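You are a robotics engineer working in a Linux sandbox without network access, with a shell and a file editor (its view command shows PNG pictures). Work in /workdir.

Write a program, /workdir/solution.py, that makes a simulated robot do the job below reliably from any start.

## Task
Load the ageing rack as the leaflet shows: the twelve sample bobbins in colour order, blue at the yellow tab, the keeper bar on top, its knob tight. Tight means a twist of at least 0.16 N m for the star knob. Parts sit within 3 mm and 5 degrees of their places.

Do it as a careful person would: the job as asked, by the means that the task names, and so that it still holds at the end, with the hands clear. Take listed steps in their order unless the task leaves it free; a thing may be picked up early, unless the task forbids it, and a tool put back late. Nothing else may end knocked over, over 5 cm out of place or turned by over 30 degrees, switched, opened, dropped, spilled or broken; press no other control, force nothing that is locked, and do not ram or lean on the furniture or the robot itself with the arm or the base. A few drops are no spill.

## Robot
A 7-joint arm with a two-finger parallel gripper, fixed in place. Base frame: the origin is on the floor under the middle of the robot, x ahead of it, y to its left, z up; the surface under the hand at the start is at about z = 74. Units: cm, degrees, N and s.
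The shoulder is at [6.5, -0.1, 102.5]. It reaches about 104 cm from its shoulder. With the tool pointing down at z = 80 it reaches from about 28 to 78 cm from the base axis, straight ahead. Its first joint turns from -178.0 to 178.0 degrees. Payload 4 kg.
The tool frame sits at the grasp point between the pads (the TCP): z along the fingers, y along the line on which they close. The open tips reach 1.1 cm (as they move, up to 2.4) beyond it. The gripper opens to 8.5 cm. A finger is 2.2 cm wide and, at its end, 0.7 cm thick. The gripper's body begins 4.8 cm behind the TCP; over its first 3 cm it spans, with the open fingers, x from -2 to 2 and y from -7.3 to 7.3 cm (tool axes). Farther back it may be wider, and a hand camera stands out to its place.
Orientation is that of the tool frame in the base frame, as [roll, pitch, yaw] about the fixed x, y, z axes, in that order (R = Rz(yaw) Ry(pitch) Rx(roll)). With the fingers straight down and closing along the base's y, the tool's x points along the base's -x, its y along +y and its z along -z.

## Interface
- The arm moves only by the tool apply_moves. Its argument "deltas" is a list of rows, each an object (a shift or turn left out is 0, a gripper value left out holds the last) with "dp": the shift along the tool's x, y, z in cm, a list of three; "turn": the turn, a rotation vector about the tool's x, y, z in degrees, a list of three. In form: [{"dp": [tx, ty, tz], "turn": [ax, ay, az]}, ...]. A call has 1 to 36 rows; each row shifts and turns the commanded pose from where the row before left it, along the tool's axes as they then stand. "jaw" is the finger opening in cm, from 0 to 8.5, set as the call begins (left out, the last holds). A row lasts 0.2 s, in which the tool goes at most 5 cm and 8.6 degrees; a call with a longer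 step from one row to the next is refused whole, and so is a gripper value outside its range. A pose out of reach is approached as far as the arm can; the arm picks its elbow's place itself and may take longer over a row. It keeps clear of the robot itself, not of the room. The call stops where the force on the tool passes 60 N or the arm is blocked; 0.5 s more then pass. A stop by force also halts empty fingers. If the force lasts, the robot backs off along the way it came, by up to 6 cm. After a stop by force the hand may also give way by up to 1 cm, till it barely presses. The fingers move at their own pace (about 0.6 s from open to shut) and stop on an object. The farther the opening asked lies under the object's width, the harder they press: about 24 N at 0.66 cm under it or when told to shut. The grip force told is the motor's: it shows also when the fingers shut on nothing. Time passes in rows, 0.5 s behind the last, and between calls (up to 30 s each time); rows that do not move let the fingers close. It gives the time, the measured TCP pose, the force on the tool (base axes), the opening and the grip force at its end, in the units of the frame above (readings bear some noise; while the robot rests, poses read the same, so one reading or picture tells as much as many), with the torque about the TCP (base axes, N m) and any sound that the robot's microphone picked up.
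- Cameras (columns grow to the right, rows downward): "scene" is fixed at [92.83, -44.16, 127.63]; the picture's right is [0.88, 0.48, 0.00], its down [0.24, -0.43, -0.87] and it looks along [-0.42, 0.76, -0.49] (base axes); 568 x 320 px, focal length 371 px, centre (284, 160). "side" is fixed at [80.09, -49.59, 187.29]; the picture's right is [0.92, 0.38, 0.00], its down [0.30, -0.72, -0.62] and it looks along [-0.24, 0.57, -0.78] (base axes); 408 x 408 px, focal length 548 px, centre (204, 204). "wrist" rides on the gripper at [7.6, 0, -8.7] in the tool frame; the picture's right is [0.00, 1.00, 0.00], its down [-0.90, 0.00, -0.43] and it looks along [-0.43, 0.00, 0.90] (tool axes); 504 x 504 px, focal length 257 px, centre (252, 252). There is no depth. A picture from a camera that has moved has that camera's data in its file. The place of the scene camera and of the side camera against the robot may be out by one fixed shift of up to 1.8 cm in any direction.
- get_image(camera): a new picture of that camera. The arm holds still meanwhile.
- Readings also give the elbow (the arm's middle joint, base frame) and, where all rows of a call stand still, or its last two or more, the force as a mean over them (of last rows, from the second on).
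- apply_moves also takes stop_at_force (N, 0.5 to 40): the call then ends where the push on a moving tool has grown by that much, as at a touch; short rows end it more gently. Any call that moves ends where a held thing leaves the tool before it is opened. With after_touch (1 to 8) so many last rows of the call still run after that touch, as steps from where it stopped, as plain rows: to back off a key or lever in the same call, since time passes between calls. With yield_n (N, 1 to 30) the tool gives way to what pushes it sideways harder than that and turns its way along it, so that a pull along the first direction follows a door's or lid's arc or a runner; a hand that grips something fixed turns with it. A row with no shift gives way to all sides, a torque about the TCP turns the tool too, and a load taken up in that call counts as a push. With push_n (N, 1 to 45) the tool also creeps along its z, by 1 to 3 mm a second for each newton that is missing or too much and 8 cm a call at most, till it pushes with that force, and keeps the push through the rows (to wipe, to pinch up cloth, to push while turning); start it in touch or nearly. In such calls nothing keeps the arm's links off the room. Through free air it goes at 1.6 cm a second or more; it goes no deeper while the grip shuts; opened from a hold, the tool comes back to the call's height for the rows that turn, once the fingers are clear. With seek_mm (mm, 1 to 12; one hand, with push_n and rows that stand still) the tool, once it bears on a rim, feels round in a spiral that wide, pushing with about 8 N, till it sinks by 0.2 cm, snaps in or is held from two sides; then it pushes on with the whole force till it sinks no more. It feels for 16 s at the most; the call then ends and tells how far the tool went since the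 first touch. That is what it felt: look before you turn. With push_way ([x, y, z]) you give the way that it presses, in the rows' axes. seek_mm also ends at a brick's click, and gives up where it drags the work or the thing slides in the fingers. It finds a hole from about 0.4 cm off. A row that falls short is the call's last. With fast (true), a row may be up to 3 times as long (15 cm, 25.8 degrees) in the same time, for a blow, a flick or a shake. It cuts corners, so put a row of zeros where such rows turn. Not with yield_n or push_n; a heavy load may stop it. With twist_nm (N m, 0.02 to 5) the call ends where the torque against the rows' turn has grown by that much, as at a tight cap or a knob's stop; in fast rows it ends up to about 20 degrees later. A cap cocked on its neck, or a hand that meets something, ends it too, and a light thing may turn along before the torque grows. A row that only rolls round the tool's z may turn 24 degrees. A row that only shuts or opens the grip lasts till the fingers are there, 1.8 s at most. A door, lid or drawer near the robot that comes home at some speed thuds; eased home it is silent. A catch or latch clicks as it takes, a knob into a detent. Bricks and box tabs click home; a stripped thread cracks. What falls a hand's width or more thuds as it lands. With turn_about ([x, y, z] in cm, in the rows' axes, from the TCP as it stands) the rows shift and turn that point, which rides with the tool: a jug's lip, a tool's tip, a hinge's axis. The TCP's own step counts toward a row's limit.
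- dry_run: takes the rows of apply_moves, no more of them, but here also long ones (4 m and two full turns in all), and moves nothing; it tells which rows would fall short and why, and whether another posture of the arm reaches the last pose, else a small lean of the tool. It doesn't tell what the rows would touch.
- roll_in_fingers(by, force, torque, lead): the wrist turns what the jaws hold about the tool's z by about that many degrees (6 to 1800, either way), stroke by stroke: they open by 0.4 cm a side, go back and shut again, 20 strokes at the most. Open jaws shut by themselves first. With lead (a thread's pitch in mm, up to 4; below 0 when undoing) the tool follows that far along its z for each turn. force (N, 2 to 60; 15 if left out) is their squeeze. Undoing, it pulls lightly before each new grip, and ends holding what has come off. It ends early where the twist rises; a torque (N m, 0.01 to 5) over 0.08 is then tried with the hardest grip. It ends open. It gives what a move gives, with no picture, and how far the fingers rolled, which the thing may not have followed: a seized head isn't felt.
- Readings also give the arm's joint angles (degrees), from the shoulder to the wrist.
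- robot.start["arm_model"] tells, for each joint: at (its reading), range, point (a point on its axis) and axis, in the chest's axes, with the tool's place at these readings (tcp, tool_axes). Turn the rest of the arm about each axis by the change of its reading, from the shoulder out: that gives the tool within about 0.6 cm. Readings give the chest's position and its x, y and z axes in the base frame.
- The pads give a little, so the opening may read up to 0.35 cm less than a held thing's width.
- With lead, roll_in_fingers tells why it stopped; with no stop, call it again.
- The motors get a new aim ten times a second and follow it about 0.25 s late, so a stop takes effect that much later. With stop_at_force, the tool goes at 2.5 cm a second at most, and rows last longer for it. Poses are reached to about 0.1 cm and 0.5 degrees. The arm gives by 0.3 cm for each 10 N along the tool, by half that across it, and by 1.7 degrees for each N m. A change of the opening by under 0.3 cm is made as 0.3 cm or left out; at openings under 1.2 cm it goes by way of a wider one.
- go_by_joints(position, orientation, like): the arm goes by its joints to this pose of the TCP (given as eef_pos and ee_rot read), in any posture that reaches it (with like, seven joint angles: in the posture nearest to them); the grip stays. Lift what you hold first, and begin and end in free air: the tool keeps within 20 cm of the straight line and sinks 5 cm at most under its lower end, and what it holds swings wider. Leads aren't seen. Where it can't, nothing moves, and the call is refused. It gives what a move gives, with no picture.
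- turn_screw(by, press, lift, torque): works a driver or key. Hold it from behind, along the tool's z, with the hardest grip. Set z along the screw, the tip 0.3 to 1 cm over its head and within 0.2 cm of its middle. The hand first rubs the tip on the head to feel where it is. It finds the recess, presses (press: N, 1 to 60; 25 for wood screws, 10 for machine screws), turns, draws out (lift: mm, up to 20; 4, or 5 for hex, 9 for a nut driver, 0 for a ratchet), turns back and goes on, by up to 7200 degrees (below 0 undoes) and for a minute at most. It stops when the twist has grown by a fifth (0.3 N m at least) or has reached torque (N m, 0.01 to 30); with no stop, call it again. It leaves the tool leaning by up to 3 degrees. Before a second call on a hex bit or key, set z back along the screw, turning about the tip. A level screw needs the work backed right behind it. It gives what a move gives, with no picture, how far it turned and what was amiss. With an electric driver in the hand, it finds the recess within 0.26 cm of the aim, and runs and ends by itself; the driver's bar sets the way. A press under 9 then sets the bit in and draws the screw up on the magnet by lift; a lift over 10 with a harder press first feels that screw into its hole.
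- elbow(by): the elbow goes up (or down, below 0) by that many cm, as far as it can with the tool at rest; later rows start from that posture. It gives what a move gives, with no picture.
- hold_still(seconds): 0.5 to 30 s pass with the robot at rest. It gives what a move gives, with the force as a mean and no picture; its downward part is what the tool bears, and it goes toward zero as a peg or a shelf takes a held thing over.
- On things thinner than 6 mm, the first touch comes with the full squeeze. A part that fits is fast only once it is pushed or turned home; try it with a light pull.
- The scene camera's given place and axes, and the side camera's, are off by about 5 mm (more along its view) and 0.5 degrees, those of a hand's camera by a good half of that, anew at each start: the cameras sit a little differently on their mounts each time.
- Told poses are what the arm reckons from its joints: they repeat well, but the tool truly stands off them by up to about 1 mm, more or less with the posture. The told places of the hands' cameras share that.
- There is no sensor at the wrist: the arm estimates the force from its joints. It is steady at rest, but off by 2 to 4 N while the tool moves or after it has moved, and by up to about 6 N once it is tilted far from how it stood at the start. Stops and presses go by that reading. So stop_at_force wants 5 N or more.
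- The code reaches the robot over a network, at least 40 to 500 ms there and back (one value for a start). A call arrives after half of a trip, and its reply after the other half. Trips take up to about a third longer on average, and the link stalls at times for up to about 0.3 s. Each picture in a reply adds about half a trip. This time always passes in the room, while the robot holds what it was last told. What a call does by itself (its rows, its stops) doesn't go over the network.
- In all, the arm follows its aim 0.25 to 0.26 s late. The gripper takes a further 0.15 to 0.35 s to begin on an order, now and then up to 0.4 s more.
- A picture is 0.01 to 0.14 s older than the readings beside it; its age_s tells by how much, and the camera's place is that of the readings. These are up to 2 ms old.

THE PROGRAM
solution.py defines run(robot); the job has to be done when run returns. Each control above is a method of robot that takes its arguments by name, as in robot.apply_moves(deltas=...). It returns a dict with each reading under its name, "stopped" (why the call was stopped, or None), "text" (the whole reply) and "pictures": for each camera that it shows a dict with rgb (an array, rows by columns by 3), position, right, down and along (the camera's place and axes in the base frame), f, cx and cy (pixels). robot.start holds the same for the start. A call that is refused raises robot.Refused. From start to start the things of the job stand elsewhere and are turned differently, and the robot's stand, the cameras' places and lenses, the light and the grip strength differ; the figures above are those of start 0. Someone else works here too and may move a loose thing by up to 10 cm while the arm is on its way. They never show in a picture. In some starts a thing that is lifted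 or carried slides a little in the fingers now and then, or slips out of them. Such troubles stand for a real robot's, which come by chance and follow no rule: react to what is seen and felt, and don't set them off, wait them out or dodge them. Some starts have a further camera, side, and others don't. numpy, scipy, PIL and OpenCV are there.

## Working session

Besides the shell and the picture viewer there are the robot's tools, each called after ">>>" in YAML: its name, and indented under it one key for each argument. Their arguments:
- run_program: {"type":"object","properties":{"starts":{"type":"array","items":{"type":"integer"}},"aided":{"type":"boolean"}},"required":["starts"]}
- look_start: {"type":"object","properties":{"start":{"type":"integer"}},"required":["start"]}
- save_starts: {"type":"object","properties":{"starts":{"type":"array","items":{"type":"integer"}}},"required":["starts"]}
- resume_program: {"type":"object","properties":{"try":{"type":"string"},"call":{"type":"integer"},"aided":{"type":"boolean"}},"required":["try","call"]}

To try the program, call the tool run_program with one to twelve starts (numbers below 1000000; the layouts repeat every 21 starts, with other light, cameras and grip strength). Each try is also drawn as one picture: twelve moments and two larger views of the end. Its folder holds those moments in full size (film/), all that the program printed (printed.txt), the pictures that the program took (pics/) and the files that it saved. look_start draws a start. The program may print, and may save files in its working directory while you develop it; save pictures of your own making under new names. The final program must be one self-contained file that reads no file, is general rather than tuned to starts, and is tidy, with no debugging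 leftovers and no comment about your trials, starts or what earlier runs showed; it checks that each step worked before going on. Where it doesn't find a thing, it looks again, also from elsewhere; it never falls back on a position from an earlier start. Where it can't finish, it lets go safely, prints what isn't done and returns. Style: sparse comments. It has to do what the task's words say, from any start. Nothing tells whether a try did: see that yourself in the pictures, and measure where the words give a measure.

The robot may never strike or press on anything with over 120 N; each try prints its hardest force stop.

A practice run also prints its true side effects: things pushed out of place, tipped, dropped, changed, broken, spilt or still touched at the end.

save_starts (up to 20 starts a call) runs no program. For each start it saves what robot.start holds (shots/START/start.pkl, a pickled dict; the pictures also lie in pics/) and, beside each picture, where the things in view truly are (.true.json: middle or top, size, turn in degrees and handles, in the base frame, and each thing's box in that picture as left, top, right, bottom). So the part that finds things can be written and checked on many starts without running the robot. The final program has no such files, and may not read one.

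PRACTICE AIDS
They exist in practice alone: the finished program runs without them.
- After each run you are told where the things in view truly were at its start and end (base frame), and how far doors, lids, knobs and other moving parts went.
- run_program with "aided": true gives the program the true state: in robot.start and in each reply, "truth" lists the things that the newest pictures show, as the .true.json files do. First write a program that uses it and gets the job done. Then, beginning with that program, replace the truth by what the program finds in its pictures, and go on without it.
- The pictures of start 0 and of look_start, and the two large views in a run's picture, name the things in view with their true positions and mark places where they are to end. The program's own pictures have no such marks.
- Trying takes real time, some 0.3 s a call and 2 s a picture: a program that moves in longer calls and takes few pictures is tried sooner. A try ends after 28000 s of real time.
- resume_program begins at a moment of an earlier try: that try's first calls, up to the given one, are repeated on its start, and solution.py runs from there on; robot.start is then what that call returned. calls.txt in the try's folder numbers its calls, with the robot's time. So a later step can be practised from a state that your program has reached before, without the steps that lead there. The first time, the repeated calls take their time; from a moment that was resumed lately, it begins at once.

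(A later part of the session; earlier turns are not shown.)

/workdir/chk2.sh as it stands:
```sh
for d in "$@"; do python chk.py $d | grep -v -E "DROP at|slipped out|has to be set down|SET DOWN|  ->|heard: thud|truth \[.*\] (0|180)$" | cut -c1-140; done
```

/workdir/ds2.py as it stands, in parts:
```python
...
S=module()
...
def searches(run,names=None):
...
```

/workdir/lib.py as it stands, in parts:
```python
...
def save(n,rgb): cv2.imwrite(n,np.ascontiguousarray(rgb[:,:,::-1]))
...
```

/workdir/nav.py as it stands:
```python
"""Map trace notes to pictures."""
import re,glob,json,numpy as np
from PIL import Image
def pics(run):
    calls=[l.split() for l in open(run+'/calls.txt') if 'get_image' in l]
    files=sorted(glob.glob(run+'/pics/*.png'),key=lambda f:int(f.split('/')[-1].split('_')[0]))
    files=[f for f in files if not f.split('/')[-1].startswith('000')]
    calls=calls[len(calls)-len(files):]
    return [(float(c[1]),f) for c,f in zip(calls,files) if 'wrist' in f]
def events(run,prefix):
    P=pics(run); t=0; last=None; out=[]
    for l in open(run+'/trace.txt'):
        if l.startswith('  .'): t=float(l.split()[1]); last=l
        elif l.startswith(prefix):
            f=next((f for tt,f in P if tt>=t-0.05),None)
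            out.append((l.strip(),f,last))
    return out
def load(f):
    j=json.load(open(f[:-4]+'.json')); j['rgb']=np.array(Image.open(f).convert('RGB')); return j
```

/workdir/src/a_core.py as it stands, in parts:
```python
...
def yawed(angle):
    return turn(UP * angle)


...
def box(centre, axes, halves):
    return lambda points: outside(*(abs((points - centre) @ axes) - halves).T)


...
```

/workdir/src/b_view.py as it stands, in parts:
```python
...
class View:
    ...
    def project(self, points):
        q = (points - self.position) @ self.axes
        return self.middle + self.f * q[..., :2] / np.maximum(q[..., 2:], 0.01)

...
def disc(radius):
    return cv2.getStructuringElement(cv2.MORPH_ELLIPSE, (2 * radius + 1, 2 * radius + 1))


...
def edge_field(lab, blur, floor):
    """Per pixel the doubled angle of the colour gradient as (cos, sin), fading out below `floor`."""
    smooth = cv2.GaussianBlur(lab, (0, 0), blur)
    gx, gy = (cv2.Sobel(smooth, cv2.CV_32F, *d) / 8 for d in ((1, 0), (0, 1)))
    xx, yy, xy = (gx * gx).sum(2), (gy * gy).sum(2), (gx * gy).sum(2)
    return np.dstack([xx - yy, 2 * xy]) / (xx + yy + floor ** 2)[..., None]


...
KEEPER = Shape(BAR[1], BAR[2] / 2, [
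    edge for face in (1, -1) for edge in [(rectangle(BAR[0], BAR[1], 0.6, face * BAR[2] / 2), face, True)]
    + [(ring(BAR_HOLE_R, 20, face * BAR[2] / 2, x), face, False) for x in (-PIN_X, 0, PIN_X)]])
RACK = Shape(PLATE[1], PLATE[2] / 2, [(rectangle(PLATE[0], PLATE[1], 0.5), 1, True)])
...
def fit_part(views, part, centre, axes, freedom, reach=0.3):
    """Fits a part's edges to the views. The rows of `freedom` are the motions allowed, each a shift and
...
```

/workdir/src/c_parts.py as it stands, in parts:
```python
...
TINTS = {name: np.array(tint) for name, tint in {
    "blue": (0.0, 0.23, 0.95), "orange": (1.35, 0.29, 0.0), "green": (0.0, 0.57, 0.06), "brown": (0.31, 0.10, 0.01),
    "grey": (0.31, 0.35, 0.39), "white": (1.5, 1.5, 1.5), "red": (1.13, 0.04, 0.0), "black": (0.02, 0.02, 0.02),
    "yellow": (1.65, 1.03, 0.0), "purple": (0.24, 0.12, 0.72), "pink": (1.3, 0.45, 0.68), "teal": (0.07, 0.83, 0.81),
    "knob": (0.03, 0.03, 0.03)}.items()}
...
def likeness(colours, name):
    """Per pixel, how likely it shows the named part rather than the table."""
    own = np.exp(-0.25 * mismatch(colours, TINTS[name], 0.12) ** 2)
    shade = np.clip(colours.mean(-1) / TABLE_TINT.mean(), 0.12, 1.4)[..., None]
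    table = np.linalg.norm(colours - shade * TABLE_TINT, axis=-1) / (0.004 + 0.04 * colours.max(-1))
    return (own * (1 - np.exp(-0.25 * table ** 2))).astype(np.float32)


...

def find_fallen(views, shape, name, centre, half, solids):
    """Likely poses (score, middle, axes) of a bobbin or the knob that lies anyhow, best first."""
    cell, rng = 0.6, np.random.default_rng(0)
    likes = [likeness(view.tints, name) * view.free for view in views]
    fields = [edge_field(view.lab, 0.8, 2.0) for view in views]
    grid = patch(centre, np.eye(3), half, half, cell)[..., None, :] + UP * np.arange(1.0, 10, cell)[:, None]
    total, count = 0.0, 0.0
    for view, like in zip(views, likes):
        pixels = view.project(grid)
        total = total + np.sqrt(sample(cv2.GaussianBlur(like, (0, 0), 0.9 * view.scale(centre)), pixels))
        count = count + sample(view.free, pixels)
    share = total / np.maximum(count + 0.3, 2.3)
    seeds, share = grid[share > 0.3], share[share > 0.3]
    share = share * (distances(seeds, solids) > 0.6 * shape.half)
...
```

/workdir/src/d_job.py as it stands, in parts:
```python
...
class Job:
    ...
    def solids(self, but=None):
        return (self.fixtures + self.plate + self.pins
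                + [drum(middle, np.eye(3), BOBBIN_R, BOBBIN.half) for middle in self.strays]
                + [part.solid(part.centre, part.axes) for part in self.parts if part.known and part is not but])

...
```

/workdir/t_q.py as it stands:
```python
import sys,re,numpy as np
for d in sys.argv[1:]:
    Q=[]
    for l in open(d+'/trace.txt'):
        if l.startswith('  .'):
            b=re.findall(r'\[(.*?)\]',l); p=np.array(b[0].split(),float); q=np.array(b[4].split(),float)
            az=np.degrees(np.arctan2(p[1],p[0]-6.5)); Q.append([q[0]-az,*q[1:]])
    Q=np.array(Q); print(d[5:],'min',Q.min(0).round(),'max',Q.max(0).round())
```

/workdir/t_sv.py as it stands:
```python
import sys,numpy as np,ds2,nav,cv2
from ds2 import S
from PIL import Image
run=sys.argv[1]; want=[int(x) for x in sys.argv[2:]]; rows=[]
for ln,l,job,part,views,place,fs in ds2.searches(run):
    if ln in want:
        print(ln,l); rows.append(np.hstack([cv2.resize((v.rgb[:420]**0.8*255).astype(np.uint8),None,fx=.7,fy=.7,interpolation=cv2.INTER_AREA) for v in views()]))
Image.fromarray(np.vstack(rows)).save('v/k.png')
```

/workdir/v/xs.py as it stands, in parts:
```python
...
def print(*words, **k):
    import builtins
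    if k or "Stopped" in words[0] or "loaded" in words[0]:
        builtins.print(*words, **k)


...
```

```bash
cd /workdir && cat > t_feat.py <<'E'
import ds2,pickle,numpy as np,sys,time
from ds2 import S
EV={(o[0],o[1]):o for o in pickle.load(open('v/events.pkl','rb'))}
def keep(run,ln,name):
    if name=='white' and run.endswith('020_start3'): return ln<1160
    if name=='white' and run.endswith('020_start5'): return ln<760
    return name not in('teal','knob') or True
out=[]
k=int(sys.argv[1])
for i,run in enumerate(sorted({r for r,_ in EV})):
  for ln,l,job,part,views,place,fs in ds2.searches(run):
    if (run,ln) not in EV or not keep(run,ln,part.name) or ln%2!=k: continue
    V=views()
    floor=S.box(place-S.UP*5,np.eye(3),[999,999,5])
    others=[s for s in job.solids(but=part) if s not in job.pins]+[floor]
    C=S.find_fallen(V,part.shape,part.name,place,25,others)
    out.append((run,ln,C))
pickle.dump(out,open(f'v/cand{k}.pkl','wb'))
E
export OMP_NUM_THREADS=1; (timeout 560 python t_feat.py 0 & timeout 560 python t_feat.py 1; wait); ls -la v/cand*
```

```text
-rw-r--r-- 1 agent agent 76833 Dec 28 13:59 v/cand0.pkl
```

```bash
cd /workdir && export OMP_NUM_THREADS=1; (nohup python t_feat.py 1 > v/f1.log 2>&1 &) ; cat > t_feat2.py <<'E'
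import ds2,pickle,numpy as np,sys,glob
from ds2 import S
EV={(o[0],o[1]):o for o in pickle.load(open('v/events.pkl','rb'))}
CC={(r,ln):C for f in glob.glob('v/cand?.pkl') for r,ln,C in pickle.load(open(f,'rb'))}
for run in sorted({r for r,_ in CC}):
  for ln,l,job,part,views,place,fs in ds2.searches(run):
    if (run,ln) not in CC or part.shape is not S.BOBBIN: continue
    V=views(); truth=EV[run,ln][4]; s=''
    D=[]
    for sc,c,ax in CC[run,ln]:
        if all(np.linalg.norm(c-d[1])>1.2 or abs(ax[:,2]@d[2][:,2])<0.8 for d in D): D.append((sc,c,ax))
    for sc,c,ax in D[:3]:
        c2,ax2,sup=S.fit_part(V,S.BOBBIN,c,ax,S.LOOSE*0.3)
        s+=f" | {'T' if np.linalg.norm(c-truth)<1.0 else 'f'} {sc:.2f} {sup:.2f}"
    print(run[-10:],ln,part.name,EV[run,ln][3],s)
E
python t_feat2.py
```

```text
016_start2 86 blue 15.2  | T 1.46 0.82 | T 0.97 0.47
016_start2 98 blue 1.8  | T 1.65 0.74 | T 1.15 0.37 | T 0.99 0.49
016_start2 448 grey 4.2  | T 1.58 0.97 | f 1.02 0.67
016_start2 506 white 3.9  | T 1.38 0.99 | f 1.10 0.47 | f 1.02 0.39
016_start2 734 yellow 0.3  | T 1.78 0.97 | T 1.02 0.45
020_start3 142 orange 5.3  | T 1.88 0.90 | f 1.08 0.35
020_start3 230 green 0.3  | T 1.40 0.73 | T 1.03 0.51
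020_start3 268 green 0.5  | T 1.56 0.69 | T 0.99 0.41
020_start3 478 grey 4.2  | T 1.09 0.69 | f 0.93 0.62 | f 0.88 0.45
020_start3 502 grey 4.5  | T 1.12 0.68 | f 0.90 0.67 | f 0.87 0.46
020_start3 516 grey 42.9  | f 0.51 0.38 | f 0.48 0.36 | f 0.48 0.45
020_start3 540 grey 44.9  | f 0.57 0.55 | f 0.56 0.63 | f 0.49 0.45
020_start3 572 grey 4.3  | T 1.14 0.68 | f 0.92 0.67 | T 0.89 0.49
020_start3 670 grey 18.4  | f 0.90 0.47 | T 0.90 0.73 | f 0.71 0.44
020_start3 682 grey 2.3  | T 1.45 0.71 | T 0.85 0.39 | f 0.85 0.39
020_start3 778 white 3.6  | T 1.04 0.70 | f 0.85 0.34 | f 0.82 0.32
020_start3 804 white 6.1  | f 0.90 0.35 | f 0.83 0.37 | f 0.80 0.39
020_start3 842 white 44.5  | f 1.07 0.43 | f 0.97 0.35 | f 0.96 0.38
020_start3 866 white 27.0  | f 0.96 0.44 | f 0.94 0.37 | f 0.90 0.38
020_start3 878 white 29.5  | f 0.47 0.41 | f 0.44 0.27 | f 0.43 0.43
020_start3 984 white 2.4  | f 0.93 0.49 | f 0.92 0.50 | f 0.91 0.51
020_start3 996 white 13.0  | f 0.97 0.47 | f 0.95 0.43 | f 0.95 0.43
020_start3 1020 white 12.4  | f 0.96 0.40 | T 0.94 0.80 | f 0.94 0.39
020_start3 1046 white 40.7  | f 0.90 0.39 | f 0.86 0.38
020_start3 1072 white 16.9  | f 1.03 0.39 | f 0.97 0.43 | f 0.96 0.41
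020_start3 1096 white 18.3  | f 0.99 0.45 | f 0.93 0.44 | f 0.93 0.38
020_start3 1108 white 49.3  | f 0.45 0.40 | f 0.43 0.41 | f 0.42 0.41
020_start3 1154 white 64.5  | f 0.62 0.35 | f 0.61 0.68 | f 0.55 0.32
020_start4 164 blue 1.0  | T 1.51 0.73 | T 0.99 0.47
020_start4 320 green 10.8  | T 1.45 0.79 | T 0.97 0.60 | f 0.96 0.54
020_start4 932 yellow 4.2  | T 1.42 0.68 | T 1.01 0.43 | f 0.88 0.51
020_start5 102 blue 3.0  | T 1.46 0.80 | f 1.15 0.56 | f 1.11 0.47
020_start5 210 orange 0.3  | T 1.88 0.96 | f 1.13 0.44 | f 1.12 0.46
020_start5 418 grey 6.3  | T 1.44 0.96 | T 0.83 0.41 | T 0.82 0.47
020_start5 454 grey 4.7  | T 1.16 0.81 | T 0.76 0.45
020_start5 674 white 34.2  | f 0.96 0.38 | f 0.91 0.49 | f 0.90 0.39
020_start5 686 white 26.6  | f 0.99 0.34 | f 0.97 0.39 | f 0.85 0.38
020_start5 700 white 22.0  | f 1.01 0.46 | f 0.92 0.32 | f 0.90 0.33
020_start5 724 white 44.4  | f 0.57 0.51 | f 0.57 0.52 | f 0.55 0.48
020_start5 2458 black 2.4  | T 1.51 0.70 | T 1.09 0.41 | T 1.05 0.43
020_start5 2720 teal 10.3  | T 1.27 0.96 | f 1.15 0.98 | f 1.14 0.44
020_start5 2756 teal 0.9  | T 1.19 0.98 | f 1.09 0.91 | f 1.03 0.35
020_start5 2766 teal 13.3  | f 1.11 0.99 | T 0.98 0.47 | f 0.96 0.44
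020_start5 2816 teal 43.5 
020_start5 2834 teal 25.3  | f 0.42 0.47 | f 0.42 0.60 | f 0.40 0.46
020_start5 2914 teal 0.8  | T 1.21 0.97 | f 1.11 0.87
```

```bash
cd /workdir && sh chk2.sh runs/020_start5 | awk '$1>1682' | grep -v "search white 0" | cut -c1-130 | head -70
```

```text
== runs/020_start5
1752   truth [ 5.9 -2.6  2.2] 90
1753 grasp white ((3.46, 0.77), ([-45.,  13., -28.])) ((0.95), (6.6000000000000005, False)) 
1761 RETRY white the fingers missed it
1858 search white 1.01 [41.9 37.2 77.7] [-0.5   0.52  0.69]
1915   truth [ 5.9 -2.6  2.2] 90
1916 grasp white ((4.29, 0.24), ([125.,   0.,   1.])) ((1.6), (6.6000000000000005, False)) 
1924 RETRY white the fingers missed it
2094   truth [ 5.9 -2.6  2.2] 90
2095 grasp white ((4.52, 0.48), ([-48., -29.,  15.])) ((1.35), (6.6000000000000005, False)) 
2103 RETRY white the fingers missed it
2158 UNTANGLE [160. -17. 114. 129.  30.  30. -22.]
2275   truth [ 5.9 -2.6  2.2] 90
2276 grasp white ((4.01, 0.22), ([-78., -15.,   6.])) ((1.06), (6.6000000000000005, False)) 
2423 search black 1.68 [52.4 19.8 76.9] [-0.01  0.02  1.  ]
2458 search black 1.52 [42.8 30.6 77.2] [-0.08 -1.    0.02]
2460   truth [-7.4 -6.1  2.2] 90
2461 grasp black ((3.21, 0.65), ([ 86., -30.,   0.])) ((0.95), (6.6000000000000005, False)) 
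2560 grasp yellow ((8.81, -0.51), ([ 5., 25., -0.])) ((1.6), (5.4, True)) 
2613 search purple 1.78 [47.9 29.6 80.5] [0.   0.02 1.  ]
2667 search pink 1.7 [57.4 19.1 76.8] [ 0.01 -0.03  1.  ]
2720 search teal 1.29 [42.4 20.5 76.9] [-0.13 -0.33 -0.93]
2731 search teal 1.2 [42.7 21.5 76.5] [ 0.13  0.4  -0.91]
2733   truth [ -0.6 -13.4   0.8] 173
2734 grasp teal ((9.29, -0.35), ([50., 25., -0.])) ((1.6), (6.6000000000000005, True)) 
2737 RETRY teal it is no longer there
2756 search teal 1.18 [42.2 20.8 76.9] [ 0.26 -0.05  0.96]
2766 search teal 1.16 [42.3 21.  76.9] [-0.07 -0.1  -0.99]
2777 search teal 1.19 [42.7 21.6 76.5] [ 0.11  0.42 -0.9 ]
2787 search teal 0.74 [41.7 21.4 77.3] [0.06 0.11 0.99]
2797 search teal 0.9 [86.5 19.5 78.3] [-0.58 -0.57 -0.58]
2807 search teal 0.72 [87.3 19.4 79.3] [0.69 0.62 0.37]
2816 search teal 0.0 [36.8 65.1 74. ] 0.0
2825 search teal 0.49 [87.7 19.  78.6] [0.64 0.63 0.44]
2834 search teal 0.36 [42.8 21.8 76.5] [0.21 0.5  0.84]
2843 search teal 0.0 [12.7 63.7 74. ] 0.0
2844   truth [ -0.6 -13.4   0.8] 173
2845 grasp teal ((9.98, -0.46), ([-130.,   15.,   -0.])) ((1.6), (6.6000000000000005, True)) 
2848 RETRY teal it is no longer there
2867 search teal 1.21 [42.3 20.9 76.9] [0.07 0.04 1.  ]
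2869   truth [ -0.6 -13.4   0.8] 173
2870 grasp teal ((7.25, -0.2), ([-41.,  45.,  -9.])) ((1.6), (6.6000000000000005, True)) 
2874 RETRY teal it is no longer there
2893 search teal 1.19 [42.3 20.8 76.9] [0.18 0.   0.98]
2903 search teal 1.31 [42.4 21.1 76.9] [-0.05 -0.14 -0.99]
2914 search teal 1.21 [42.1 20.8 76.9] [ 0.28 -0.06  0.96]
2916   truth [ -0.6 -13.4   0.8] 173
2917 grasp teal ((8.07, -0.21), ([-36.,   0.,  -7.])) ((1.59), (6.6000000000000005, False)) 
2993 RETRY keeper bar it is no longer there
3012 search keeper bar 1.25 [41.7  7.5 76.1] [-0.03  0.02  1.  ]
3023 search keeper bar 1.28 [37.2 17.7 75.9] [-0.04  0.02  1.  ]
3033 search keeper bar 1.32 [41.8  7.4 76.2] [-0.04  0.02  1.  ]
3035   truth [ -2.1 -19.3   0.7] 2
3044 in hand keeper bar [0.01 0.01 0.2 ] 0.41 free [-0.   -0.03 -0.22] 15.6 0.52 0.4 0.5
3061 INSPECT [2.12 3.31 0.06] -11.81 21
3088 search keeper bar 1.6 [40.  31.3 74.3] [-0.01 -0.01  1.  ]
3098 search keeper bar 1.57 [40.  31.3 74.3] [-0. -0.  1.]
3134 search keeper bar 1.43 [54.4 33.1 79.1] [0. 0. 1.]
3147 RETRY knob it is no longer there
3166 search knob 1.47 [45.3  1.8 74.9] [ 0.17 -0.19  0.97]
3169 grasp knob ((0.07, 8.78), ([-54.,   0.,  -1.])) ((1.7), (5.86, False)) 
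3200 search knob 1.7 [64.2  5.1 75. ] [ 0.12 -0.04  0.99]
3236 search knob 1.92 [61.7 13.8 75. ] [ 0.04  0.   -1.  ]
3239 grasp knob ((2.56, 1.33), ([-54., -30.,   2.])) ((1.62), (5.86, False)) 
3271 search knob 1.76 [66.4 10.9 75.8] [-0.16  0.99  0.02]
3273   truth [25.1 -2.2  0.7] 90
3274 grasp knob ((0.47, 3.31), ([100., -15.,   4.])) ((1.64), (5.86, False)) 
3305 search knob 1.74 [66.4 10.6 75. ] [0.03 0.03 1.  ]
3341 search knob 2.06 [67.3  9.4 75. ] [ 0.05 -0.03 -1.  ]
3351 search knob 2.09 [67.4  9.4 75. ] [-0.03  0.01 -1.  ]
```

```bash
cd /workdir && sed -n '3033,3056p' runs/020_start5/trace.txt | cut -c1-330; cat v/f1.log; ls v/cand*
```

```text
search keeper bar 1.32 [41.8  7.4 76.2] [-0.04  0.02  1.  ]
  -> [  8.27 -23.26   1.  ] 0.0
  truth [ -2.1 -19.3   0.7] 2
grasp keeper bar ((0.43, 1.87), array([-66.,  25.,  -0.])) (np.float64(1.77), (6.6, True)) {}
travel (0.59, 8.84, 5.0, None)
  . 4493.1 [41.64  7.73 86.42] hl [-66.  25.  -0.] err [-0.1   0.08  0.08] [-0.4 -0.2 -0.1] q [ 81  45  74 121 -28  42 -60] F [0.4, 0.2, 2.1] w 6.64 0.1 {'jaw': 6.6}
  . 4496.2 [41.61  7.85 86.53] hl [-66.  25.   0.] err [0. 0. 0.] [0. 0. 0.] q [  47   26   18  120   27   41 -118] F [-0.8, 1.9, 1.7] w 6.64 0.2 {'elbow': {'by': 25}} out of reach, approached as far as the arm can: row 1
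  . 4497.3 [41.63  7.73 81.92] hl [-66.  25.  -0.] err [-0.06 -0.03 -0.08] [ 0.   0.2 -0.1] q [  47   33   19  122   28   32 -121] F [2.0, 0.0, 1.1] w 6.64 0.1 {}
  . 4499.6 [41.69  7.78 78.01] hl [-66.  25.   0.] err [ 0.01 -0.02 -0.03] [ 0.2 -0.  -0.1] q [  48   39   21  124   29   25 -124] F [2.1, 2.0, 2.4] w 6.64 0.1 {'stop_at_force': 8}
  . 4501.3 [41.69  7.78 78.01] hl [-66.  25.   0.] err [-0.02 -0.01  0.  ] [ 0.3  0.  -0.1] q [  48   39   21  124   29   25 -124] F [0.5, 2.1, 2.7] w 4.4 31.1 {'jaw': 0.0}
  . 4502.7 [41.69  7.78 84.01] hl [-66.  25.   0.] err [-0.03 -0.    0.06] [-0.1 -0.1  0.1] q [  47   29   18  122   28   36 -120] F [1.4, -0.6, -1.6] w 4.4 31.0 {}
in hand keeper bar [0.01 0.01 0.2 ] 0.41 free [-0.   -0.03 -0.22] 15.6 0.52 0.4 0.5
seat ((0.8, 0.47), array([-45.,  25.,  -0.]))
travel (0.4, 2.29, 7.9, None)
  . 4504.7 [41.69  7.78 90.83] hl [-66.  25.   0.] err [ 0.03  0.01 -0.03] [-0.2 -0.2 -0. ] q [  47   21   17  117   26   48 -114] F [1.1, 0.0, -2.2] w 4.4 31.2 {}
  . 4507.3 [52.12 29.95 90.83] hl [-45.  25.  -0.] err [-0.14 -0.03  0.02] [0.2 0.4 0.7] q [  52   39    9   82   22   61 -100] F [-0.7, -2.6, 0.0] w 4.48 31.1 {}
DROP at [52.1 30.  90.8] 10 12
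  . 4508.5 [52.12 29.95 85.13] hl [-45.  25.  -0.] err [-0.04  0.04  0.04] [ 0.4 -0.1  0.2] q [  52   44   10   85   23   53 -104] F [1.5, 1.6, 1.0] w 5.57 0.0 {'jaw': 5.48}
  . 4509.7 [52.12 29.95 85.13] hl [-45.  25.  -0.] err [-0.03  0.02  0.03] [ 0.3 -0.1  0.2] q [  52   44   10   85   23   53 -104] F [1.5, 1.7, 0.9] w 1.57 0.1 {'jaw': 1.5}
RETRY keeper bar it slipped out of the fingers
travel (0.49, 5.24, 5.0, None)
  . 4513.1 [31.04 29.64 90.37] hl [45.  9. -0.] err [-0.06 -0.1  -0.03] [ 0.2 -0.2  0.1] q [ 25  19 -32 118  19  38 -24] F [0.3, 0.9, 1.4] w 8.51 0.0 {'jaw': 8.5}
travel (0.72, 10.37, 5.0, None)
  . 4514.9 [42.65 27.12 89.61] hl [45. 17. -0.] err [ 0.01 -0.04  0.02] [0.1 0.1 0.1] q [ 11  24 -30 114  20  29  -8] F [0.8, 2.7, 0.5] w 8.51 0.1 {'jaw': 8.5}
v/cand0.pkl
```

```bash
cd /workdir && python t_sv.py runs/020_start5 3012 3023 3033
```

```text
3012 search keeper bar 1.25 [41.7  7.5 76.1] [-0.03  0.02  1.  ]
3023 search keeper bar 1.28 [37.2 17.7 75.9] [-0.04  0.02  1.  ]
3033 search keeper bar 1.32 [41.8  7.4 76.2] [-0.04  0.02  1.  ]
```

View /workdir/v/k.png

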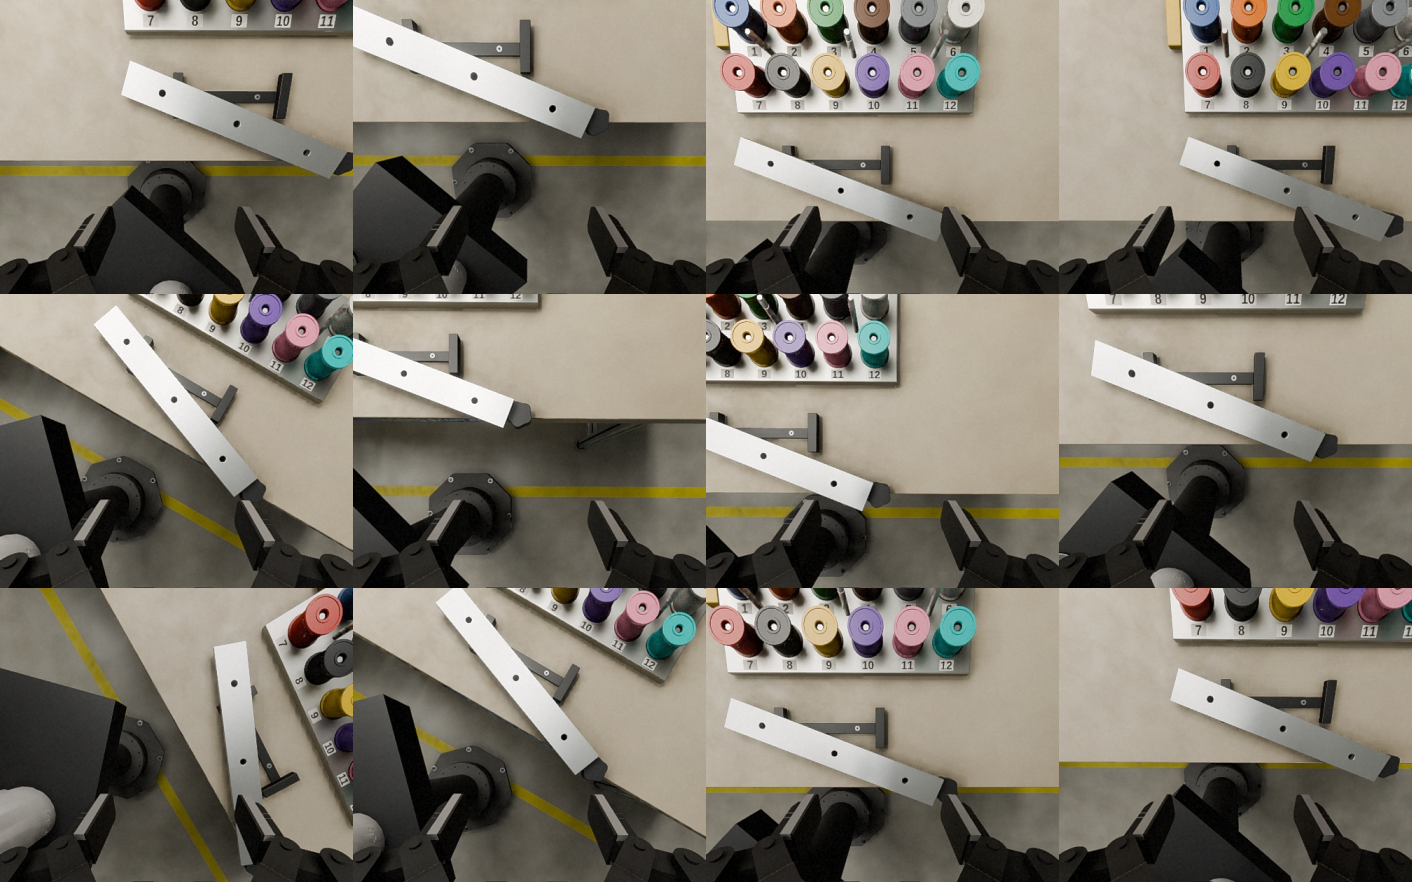

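```bash
cd /workdir && cat > t_rest.py <<'E'
import sys,numpy as np,ds2,nav,cv2
from ds2 import S
from PIL import Image
rows=[]
for ln,l,job,part,views,place,fs in ds2.searches('runs/020_start4',['keeper bar']):
    if ln in (1201,1229):
        V=views(); c=job.bar.centre; print((c-job.origin)@S.yawed(job.yaw))
        rows.append(np.hstack([cv2.resize(cv2.getRectSubPix((v.rgb**0.45*255).astype(np.uint8),(200,120),tuple(map(float,v.project(c)))),None,fx=3.5,fy=3.5,interpolation=cv2.INTER_CUBIC) for v in V[:2]]))
Image.fromarray(np.vstack(rows)).save('v/k.png')
E
python t_rest.py; grep -i -A12 '"name": "[a-z ]*rest' shots/*/pics/*side*.true.json | head -30; ls shots | head -30 | tr '\n' ' '
```

```text
[ -2.3 -15.7   0.4]
[ -2.3 -15.7   0.4]
0 1 10 11 12 13 14 15 16 17 18 19 2 3 4 5 6 7 8 9 
```

View /workdir/v/k.png

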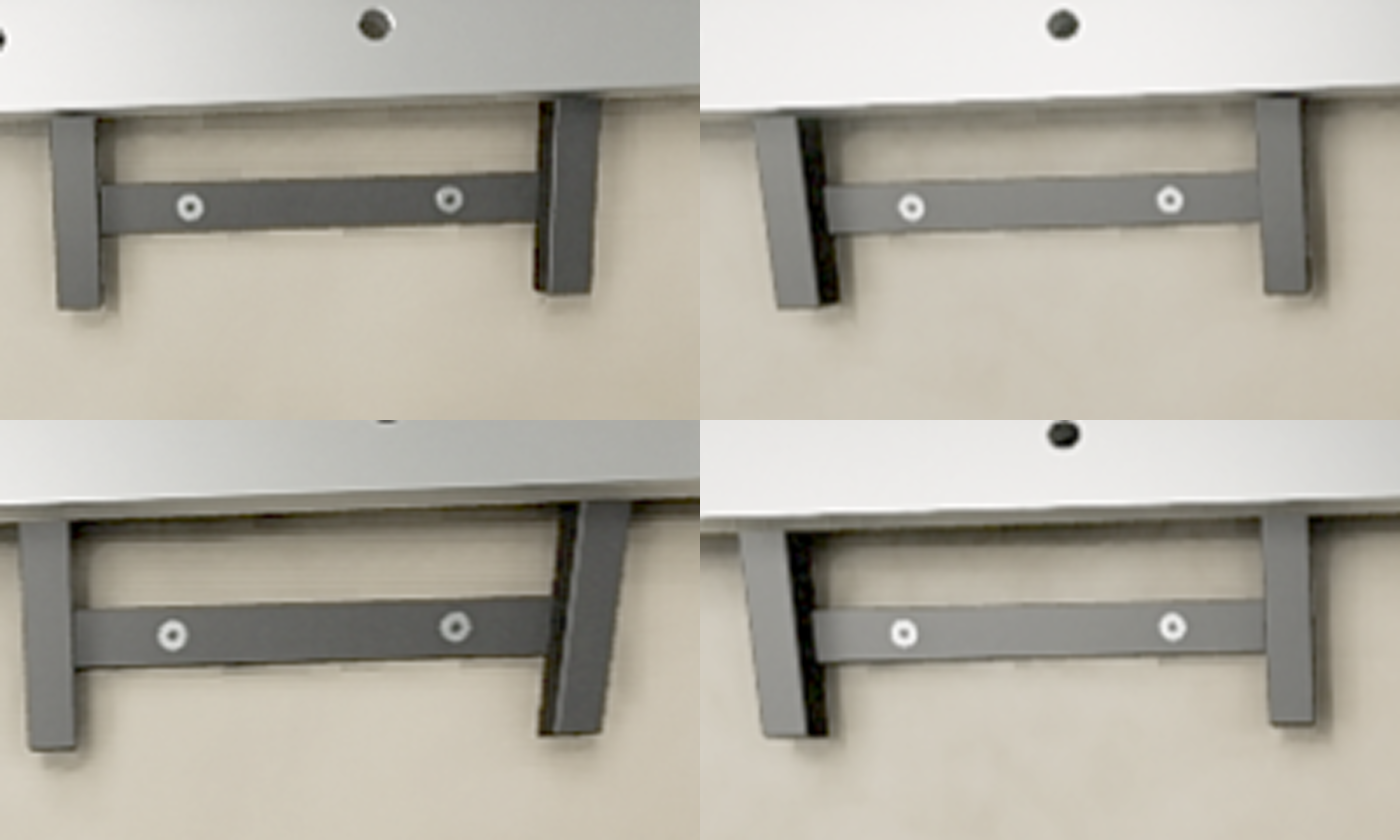

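```bash
cd /workdir && sed -n '271,300p;587,604p' runs/020_start3/trace.txt | sed -E 's/err \[[^]]*\] \[[^]]*\]//; s/F \[[^]]*\]//' | cut -c1-330; echo; sed -n '105,126p' runs/020_start5/trace.txt | sed -E 's/err \[[^]]*\] \[[^]]*\]//; s/F \[[^]]*\]//' | cut -c1-330; python t_q.py | tail -9
```

```text
grasp green ((2.96, 2.01), array([ 5., 44., 17.])) (np.float64(0.76), (6.6000000000000005, False)) {}
travel (0.94, 10.7, 14.0, None)
  . 355.8 [70.81  1.32 85.12] hl [ 5. 44. 17.]  q [-38  53 -43 103 -26  -2  58]  w 6.64 0.1 {'jaw': 6.6000000000000005}
  . 361.1 [70.67  1.38 85.04] hl [ 5. 44. 16.]  q [-27  46 -23 103  81 -14 -57]  w 6.64 0.1 {'elbow': {'by': 25}} out of reach, approached as far as the arm can: row 1
  . 362.3 [70.54  2.22 80.72] hl [ 5. 44. 17.]  q [-20  50 -14 104  63 -21 -42]  w 6.64 0.1 {}
  . 364.8 [70.31  2.98 76.84] hl [ 5. 44. 17.]  q [-16  54  -9 105  54 -26 -34]  w 6.64 0.1 {'stop_at_force': 8}
  . 366.7 [70.31  2.98 76.84] hl [ 5. 44. 17.]  q [-17  54 -10 105  56 -26 -36]  w 4.4 43.3 {'jaw': 0.0}
RETRY green it has to be set down first
SET DOWN green
UNTANGLE [-17.  54. -10. 105.  56. -26. -36.]
  . 369.9 [70.31  2.98 97.92] hl [ 5. 44. 17.]  q [ -15   30   -7   99  118  -26 -107]  w 4.4 43.0 {}
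  . 373.4 [ 45.96   1.86 111.92] hl [ 5. 44. 17.]  q [ -22  -10    1  120  132  -49 -120]  w 4.4 42.5 {}
travel (0.15, 4.09, 3.0, None)
  . 380.8 [70.84  4.42 82.14] hl [ 93. -30.  -0.]  q [ 34  70  51  49 162 -76 -91]  w 4.4 42.7 {}
  . 383.9 [70.84  4.42 76.84] hl [ 93. -30.  -0.]  q [ 35  76  58  50 153 -73 -89]  w 4.4 43.1 {'stop_at_force': 7}
  . 385.7 [70.84  4.42 76.84] hl [ 93. -30.  -0.]  q [ 36  76  58  50 153 -73 -89]  w 5.36 0.1 {'jaw': 5.300000000000001}
  . 387.4 [70.84  4.42 84.84] hl [ 93. -30.  -0.]  q [ 35  71  60  48 154 -80 -86]  w 5.36 0.1 {}
UNTANGLE [ 35.  71.  60.  48. 154. -80. -86.]
  . 389.6 [70.84  4.42 97.92] hl [ 93. -30.  -0.]  q [ 32  64  65  34 155 -96 -84]  w 5.36 0.1 {}
  . 392.4 [ 45.91   2.72 111.92] hl [ 93. -30.  -0.]  q [ 73  44 101  83 162 -90 -64]  w 5.36 0.1 {}
travel (0.75, 12.31, 5.0, None)
  . 396.8 [31.09 29.65 90.33] hl [45.  9. -0.]  q [ 104   62  108  120  114  -86 -115]  w 8.52 0.0 {'jaw': 8.5}
  . 400.2 [31.23 29.77 90.43] hl [45.  9.  0.]  q [  85   19   45  120  158  -39 -162]  w 8.52 0.0 {'elbow': {'by': 25}} out of reach, approached as far as the arm can: row 1
UNTANGLE [  85.   19.   45.  120.  158.  -39. -162.]
  . 402.6 [31.23 29.77 97.92] hl [45.  9.  0.]  q [ 100   14   60  112  164  -53 -168]  w 8.52 0.1 {}
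  . 404.4 [ 31.87  30.52 111.92] hl [45.  9.  0.]  q [  93    9   49  107  172  -58 -176]  w 8.52 0.0 {} out of reach, approached as far as the arm can: row 2 (row 2: the arm would meet the robot's body; short by 2.6 cm and 0.0 degrees)
  . 416.5 [ 31.86  30.47 111.9 ] hl [50. 25. -0.]  q [ 42  -6  -7 104  -1  57   1]  w 8.52 0.1 {'go_by_joints': {'position': [31.86663204119813, 30.520938150854395, 111.91589216925813], 'like': [49.709313293689476, 10, 0, 90, 0, 55, 0.0], 'orientation': [180.0, -24.999999999999996, 49.70931329368948]}}
travel (0.72, 11.01, 5.0, None)
  . 419.1 [42.7  27.12 89.57] hl [45. 17. -0.]  q [ 30  21  -6 115  -3  27  13]  w 8.52 0.1 {'jaw': 8.5}
travel (0.73, 11.17, 5.0, None)
grasp grey ((4.68, 0.44), array([-41., -12.,  38.])) (np.float64(1.91), (6.6000000000000005, False)) {}
travel (0.35, 4.26, 5.0, None)
  . 811.6 [67.2  32.77 84.64] hl [-41. -12.  38.]  q [  0  53 -29  84 -19  21 -42]  w 6.64 0.1 {'jaw': 6.6000000000000005}
  . 812.9 [69.23 34.63 81.08] hl [-42. -12.  39.]  q [  2  59 -28  79 -19  20 -41]  w 6.64 0.0 {}
  . 815.3 [71.1  36.1  77.93] hl [-42. -12.  38.]  q [  5  64 -27  73 -19  20 -41]  w 6.64 0.1 {'stop_at_force': 8}
  . 817.4 [71.1  36.1  77.93] hl [-42. -12.  38.]  q [  5  64 -27  73 -19  20 -41]  w 4.36 42.9 {'jaw': 0.0}
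RETRY grey it has to be set down first
SET DOWN grey
travel (3.62, 1.77, 5.0, None)
  . 819.6 [71.1  36.1  85.18] hl [-42. -12.  38.]  q [  6  56 -26  72 -17  27 -47]  w 4.36 42.7 {}
  . 822.1 [31.05 56.71 82.35] hl [-26.  60.  -0.]  q [ 28  78  -1   3  -2  95 -69]  w 4.36 43.2 {} out of reach, approached as far as the arm can: row 7 (row 7: joint 4 at its end (1 is at the shoulder); short by 0.1 cm and 5.0 degrees)
RETRY grey the arm was held up
SET DOWN grey
UNTANGLE [ 28.  78.  -1.   3.  -2.  95. -69.]
  . 824.0 [71.11 35.95 97.92] hl [-41.  -1.   5.]  q [ 28  78  -1   1  -2  97 -69]  w 4.36 43.0 {} out of reach, approached as far as the arm can: row 2 (row 2: joint 4 at its end (1 is at the shoulder); short by 1.9 cm and 0.0 degrees)
  . 828.4 [ 41.02  19.34 111.92] hl [-41.  -1.   5.]  q [ 25   9  -3  84  -2  83 -68]  w 4.36 43.2 {}
  . 833.1 [ 41.04  19.27 111.97] hl [29. 25. -0.]  q [ 24  -6  -4 104  -1  57   1]  w 4.36 42.9 {'go_by_joints': {'position': [41.0191843315719, 19.340202501561883, 111.91589216925813], 'like': [28.898211979827522, 10, 0, 90, 0, 55, 0.0], 'orientation': [180.0, -24.999999999999996, 28.898211979827536]}}
travel (0.15, 5.17, 3.0, None)

grasp blue ((3.68, 0.73), array([-26., -22.,  45.])) (np.float64(1.82), (6.6000000000000005, False)) {}
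travel (0.32, 3.29, 5.0, None)
  . 113.7 [53.83 42.28 84.52] hl [-26. -22.  45.]  q [ 23  48   0  96 -81  43   9]  w 6.64 0.1 {'jaw': 6.6000000000000005}
  . 114.8 [55.92 44.14 80.94] hl [-26. -22.  44.]  q [ 24  54   0  90 -82  42  10]  w 6.64 0.1 {}
  . 117.0 [57.82 45.95 77.91] hl [-26. -22.  44.]  q [ 24  60   0  84 -82  42   8]  w 6.64 0.2 {'stop_at_force': 8}
  . 118.9 [57.82 45.95 77.91] hl [-26. -22.  44.]  q [ 25  60   0  84 -82  42   8]  w 4.29 31.2 {'jaw': 0.0}
RETRY blue it has to be set down first
SET DOWN blue
travel (0.63, 2.33, 6.3, None)
  . 121.5 [57.82 45.95 86.19] hl [-26. -22.  44.]  q [ 26  51   3  84 -74  45  -4]  w 4.29 30.7 {}
  . 131.9 [21.6  44.28 81.43] hl [40. 60.  0.]  q [  76   60  -32  137  121   90 -175]  w 4.29 31.0 {}
  . 134.7 [21.6  44.28 76.13] hl [40. 60.  0.]  q [  73   72  -35  134  127  100 -176]  w 4.29 30.4 {'stop_at_force': 7}
  . 136.3 [21.6  44.28 76.13] hl [40. 60.  0.]  q [  73   72  -35  134  127  100 -176]  w 5.15 0.0 {'jaw': 5.19}
  . 137.7 [21.6  44.28 84.13] hl [40. 60.  0.]  q [  70   59  -43  137  119   94 -168]  w 5.15 0.0 {}
UNTANGLE [  70.   59.  -43.  137.  119.   94. -168.]
  . 139.7 [21.6  44.28 97.95] hl [40. 60.  0.]  q [  58   32  -57  134  102   79 -145]  w 5.15 0.0 {}
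  . 141.3 [ 19.3   37.74 111.95] hl [40. 60.  0.]  q [  41    8  -69  131   85   62 -126]  w 5.15 0.1 {} out of reach, approached as far as the arm can: row 5 (row 5: the arm would meet the robot's body; short by 2.6 cm and 0.0 degrees)
  . 148.4 [ 19.26  37.69 111.98] hl [70. 25.  0.]  q [ 64  -6  -5 103  -1  57   1]  w 5.15 0.0 {'go_by_joints': {'position': [19.29592338361714, 37.735567210805236, 111.95441938623401], 'like': [70.5856057414934, 10, 0, 90, 0, 55, 0.0], 'orientation': [180.0, -24.999999999999996, 70.58560574149338]}}
travel (0.75, 13.17, 5.0, None)
  . 150.8 [31.04 29.64 90.37] hl [45.  9. -0.]  q [ 56  16   6 119  -1  36  -4]  w 8.51 0.1 {'jaw': 8.5}
travel (0.72, 11.01, 5.0, None)
  . 152.6 [42.65 27.12 89.61] hl [45. 17. -0.]  q [ 36  21   2 115  -9  27  18]  w 8.51 0.0 {'jaw': 8.5}
```

```bash
cd /workdir && cp -r src src_v3 && python - <<'E'
import re
p='src/c_parts.py'; s=open(p).read()
s=s.replace('''def find_fallen(views, shape, name, centre, half, solids):
    """Likely poses (score, middle, axes) of a bobbin or the knob that lies anyhow, best first."""
    cell, rng = 0.6, np.random.default_rng(0)
    likes = [likeness(view.tints, name) * view.free for view in views]
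    fields = [edge_field(view.lab, 0.8, 2.0) for view in views]
''','''def clues(view, name, bright):
    """Maps of a part's colour and of the edges, less what the outlines of bright metal faces explain."""
    like, field = likeness(view.tints, name) * view.free, edge_field(view.lab, 0.8, 2.0)
    metal = np.zeros(like.shape, np.uint8)
    for outline in bright:
        cv2.fillConvexPoly(metal, cv2.convexHull(np.int32(np.clip(view.project(outline), -9999, 9999))), 1)
    if np.ptp(TINTS[name]) < 0.2:
        like *= 1 - METAL * cv2.dilate(metal, disc(1))
    return like, field * (1 - RIM * cv2.morphologyEx(metal, cv2.MORPH_GRADIENT, disc(2)))[..., None].astype(np.float32)


METAL, RIM = 0.5, 0.7


def find_fallen(views, shape, name, centre, half, solids, bright):
    """Likely poses (score, middle, axes) of a bobbin or the knob that lies anyhow, best first."""
    cell, rng = 0.6, np.random.default_rng(0)
    likes, fields = zip(*[clues(view, name, bright) for view in views])
''')
open(p,'w').write(s)
E
pkill -f t_feat.py; cat > t_w.py <<'E'
import ds2,pickle,numpy as np,sys,time
from ds2 import S
EV={(o[0],o[1]):o for o in pickle.load(open('v/events.pkl','rb'))}
SET={'runs/020_start3':[478,670,778,804,829,842,984,996,1020,1072,1129,1141],'runs/020_start5':[454,637,649,686,700],'runs/020_start4':[641]}
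exec(sys.argv[1],S.__dict__)
for run,lns in SET.items():
  for ln,l,job,part,views,place,fs in ds2.searches(run):
    if ln not in lns: continue
    V=views(); truth=EV[run,ln][4]; t=time.time()
    others=[s for s in job.solids(but=part) if s not in job.pins]+[S.box(place-S.UP*5,np.eye(3),[999,999,5])]
    bright=[job.origin+S.RACK.points@S.yawed(job.yaw).T, job.bar.centre+S.KEEPER.points@S.yawed(job.yaw).T]
    if run.endswith('5') or ln<778 or run.endswith('4'):
        c,ax,sup=S.fit_part(V,S.KEEPER,job.bar.centre,S.yawed(job.yaw),S.LEVEL_TURN,1.0)
    c,ax,sup=S.fit_part(V,S.KEEPER,job.bar.centre,S.yawed(job.yaw),S.LEVEL_TURN,1.5)
    if sup>0.5: bright[1]=c+S.KEEPER.points@ax.T
    C=S.find_fallen(V,part.shape,part.name,place,25,others,bright); D=[]; s=''
    for sc,c,ax in C:
        if all(np.linalg.norm(c-d[1])>1.2 or abs(ax[:,2]@d[2][:,2])<0.8 for d in D): D.append((sc,c,ax))
    R=sorted([(sc+S.fit_part(V,S.BOBBIN,c,ax,S.LOOSE*0.3)[2],sc,c) for sc,c,ax in D],key=lambda r:-r[0])
    for tot,sc,c in R[:2]: s+=f" | {'T' if np.linalg.norm(c-truth)<1.0 else 'f'} {tot:.2f} {sc:.2f}"
    print(run[-1:],ln,part.name,EV[run,ln][3],f'bar {sup:.1f} {time.time()-t:.0f}s',s,flush=True)
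E
export OMP_NUM_THREADS=1; (python t_w.py 'METAL,RIM=0.5,0.7' > v/w1.log 2>&1 & python t_w.py 'METAL,RIM=0.0,0.0' > v/w2.log 2>&1; wait); paste v/w1.log v/w2.log | expand -t 70
```

```text
3 478 grey 4.2 bar 0.0 7s  | T 1.77 1.09 | f 1.59 0.93                3 478 grey 4.2 bar 0.0 7s  | T 1.78 1.09 | f 1.55 0.93
3 670 grey 18.4 bar 0.8 5s  | f 1.48 0.91 | f 1.40 0.90               3 670 grey 18.4 bar 0.8 5s  | T 1.62 0.90 | f 1.38 0.90
3 778 white 3.6 bar 0.9 11s  | T 1.74 1.03 | T 1.11 0.63              3 778 white 3.6 bar 0.9 14s  | T 1.73 1.04 | f 1.19 0.85
3 804 white 6.1 bar 0.9 11s  | T 1.80 1.05 | f 1.16 0.59              3 804 white 6.1 bar 0.9 14s  | f 1.25 0.90 | f 1.23 0.78
3 829 white 0.1 bar 0.9 11s  | T 1.83 1.10 | f 1.44 0.77              3 829 white 0.1 bar 0.9 13s  | T 1.81 1.08 | f 1.19 0.84
3 842 white 44.5 bar 0.9 12s  | f 1.76 0.82 | f 1.70 0.84             3 842 white 44.5 bar 0.9 13s  | f 1.49 1.07 | f 1.39 0.96
3 984 white 2.4 bar 0.7 13s  | T 1.62 0.82 | f 1.50 0.84              3 984 white 2.4 bar 0.7 14s  | f 1.42 0.91 | f 1.42 0.92
3 996 white 13.0 bar 0.9 14s  | T 1.44 0.70 | f 1.07 0.58             3 996 white 13.0 bar 0.9 14s  | f 1.44 0.97 | f 1.39 0.95
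3 1020 white 12.4 bar 0.9 14s  | T 1.56 0.78 | f 1.07 0.58            3 1020 white 12.4 bar 0.9 13s  | T 1.74 0.94 | f 1.41 0.90
3 1072 white 16.9 bar 0.9 13s  | f 1.78 0.83 | f 1.70 0.76            3 1072 white 16.9 bar 0.9 13s  | f 1.43 1.03 | f 1.40 0.97
3 1129 white 15.7 bar 1.0 13s  | f 1.32 0.68 | T 1.31 0.78            3 1129 white 15.7 bar 1.0 12s  | T 1.48 0.95 | f 1.34 0.82
3 1141 white 0.4 bar 0.7 12s  | T 1.58 0.84 | f 1.52 0.86             3 1141 white 0.4 bar 0.7 15s  | T 1.69 0.92 | f 1.36 0.86
5 454 grey 4.7 bar 0.7 5s  | T 1.76 0.95 | f 1.53 0.68                5 454 grey 4.7 bar 0.7 5s  | T 1.97 1.16 | T 1.22 0.76
5 637 white 4.8 bar 0.7 14s  | T 1.61 0.82 | f 1.55 0.82              5 637 white 4.8 bar 0.7 11s  | T 1.65 0.87 | f 1.33 0.88
5 649 white 6.8 bar 0.9 15s  | T 1.63 0.86 | f 1.41 0.59              5 649 white 6.8 bar 0.9 13s  | f 1.81 0.96 | f 1.77 0.97
5 686 white 26.6 bar 1.0 10s  | f 0.98 0.53 | f 0.98 0.55             5 686 white 26.6 bar 1.0 12s  | f 1.37 0.97 | f 1.34 0.99
5 700 white 22.0 bar 0.9 13s  | f 1.82 0.82 | f 1.80 0.87             5 700 white 22.0 bar 0.9 13s  | f 1.46 1.01 | f 1.25 0.92
4 641 white 6.1 bar 1.0 13s  | T 2.01 1.25 | T 1.40 0.84              4 641 white 6.1 bar 1.0 14s  | T 2.03 1.27 | T 1.44 0.85
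```

```bash
cd /workdir && sed -i "s/{tot:.2f} {sc:.2f}\"/{tot:.2f} {sc:.2f} {((c-job.origin)@S.yawed(job.yaw)).round(0)}\"/" t_w.py && sed -i 's/^for run,lns in SET.items():/if sys.argv[2:]: SET={k:[x for x in v if str(x) in sys.argv[2:]] for k,v in SET.items()}\nfor run,lns in SET.items():/' t_w.py && OMP_NUM_THREADS=1 python t_w.py 'METAL,RIM=0.5,0.7' 842 984 1141 637 700 649; grep -h ^found runs/020_start[35]/trace.txt
```

```text
3 842 white 44.5 bar 0.9 14s  | f 1.76 0.82 [21. 20.  0.] | f 1.70 0.84 [22. 17.  2.]
3 984 white 2.4 bar 0.7 12s  | T 1.62 0.82 [12.  2.  4.] | f 1.50 0.84 [22. 19.  1.]
3 1141 white 0.4 bar 0.7 11s  | T 1.58 0.84 [12.  2.  4.] | f 1.52 0.86 [23. 19.  0.]
5 637 white 4.8 bar 0.7 14s  | T 1.61 0.82 [ 6. -3.  2.] | f 1.55 0.82 [21. 18.  2.]
5 649 white 6.8 bar 0.9 12s  | T 1.63 0.86 [ 6. -3.  2.] | f 1.41 0.59 [  7. -15.   5.]
5 700 white 22.0 bar 0.9 12s  | f 1.82 0.82 [21. 19.  1.] | f 1.80 0.87 [22. 17.  3.]
found [('blue', [30.3, -1.7, 0.6]), ('orange', [-24.9, 6.0, 0.6]), ('green', [34.3, 9.3, 0.6]), ('brown', [-35.3, -0.2, 0.6]), ('grey', [22.2, 1.2, 0.6]), ('white', [-25.8, -17.4, 0.6]), ('red', [-42.9, 6.1, 0.6]), ('black', [41.1, -6.9, 0.6]), ('yellow', [24.1, 9.5, 0.6]), ('purple', [-26.6, -7.1, 0.6]), ('pink', [22.7, -8.8, 0.6]), ('teal', [-36.4, -10.2, 0.6]), ('keeper bar', [-3.5, -15.2, 0.4]), ('knob', [21.0, -18.7, -0.2])]
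found [('blue', [18.6, -11.7, 0.6]), ('orange', [-28.7, 9.0, 0.6]), ('green', [34.2, 8.3, 0.6]), ('brown', [-40.3, -5.1, 0.6]), ('grey', [22.4, -19.8, 0.6]), ('white', [-24.5, -7.8, 0.6]), ('red', [-38.6, 10.0, 0.6]), ('black', [32.7, -12.4, 0.6]), ('yellow', [22.4, 10.4, 0.6]), ('purple', [-32.8, -1.5, 0.6]), ('pink', [26.2, -4.3, 0.6]), ('teal', [-42.6, -13.0, 0.6]), ('keeper bar', [-3.0, -15.5, 0.4]), ('knob', [14.2, -22.6, -0.2])]
```

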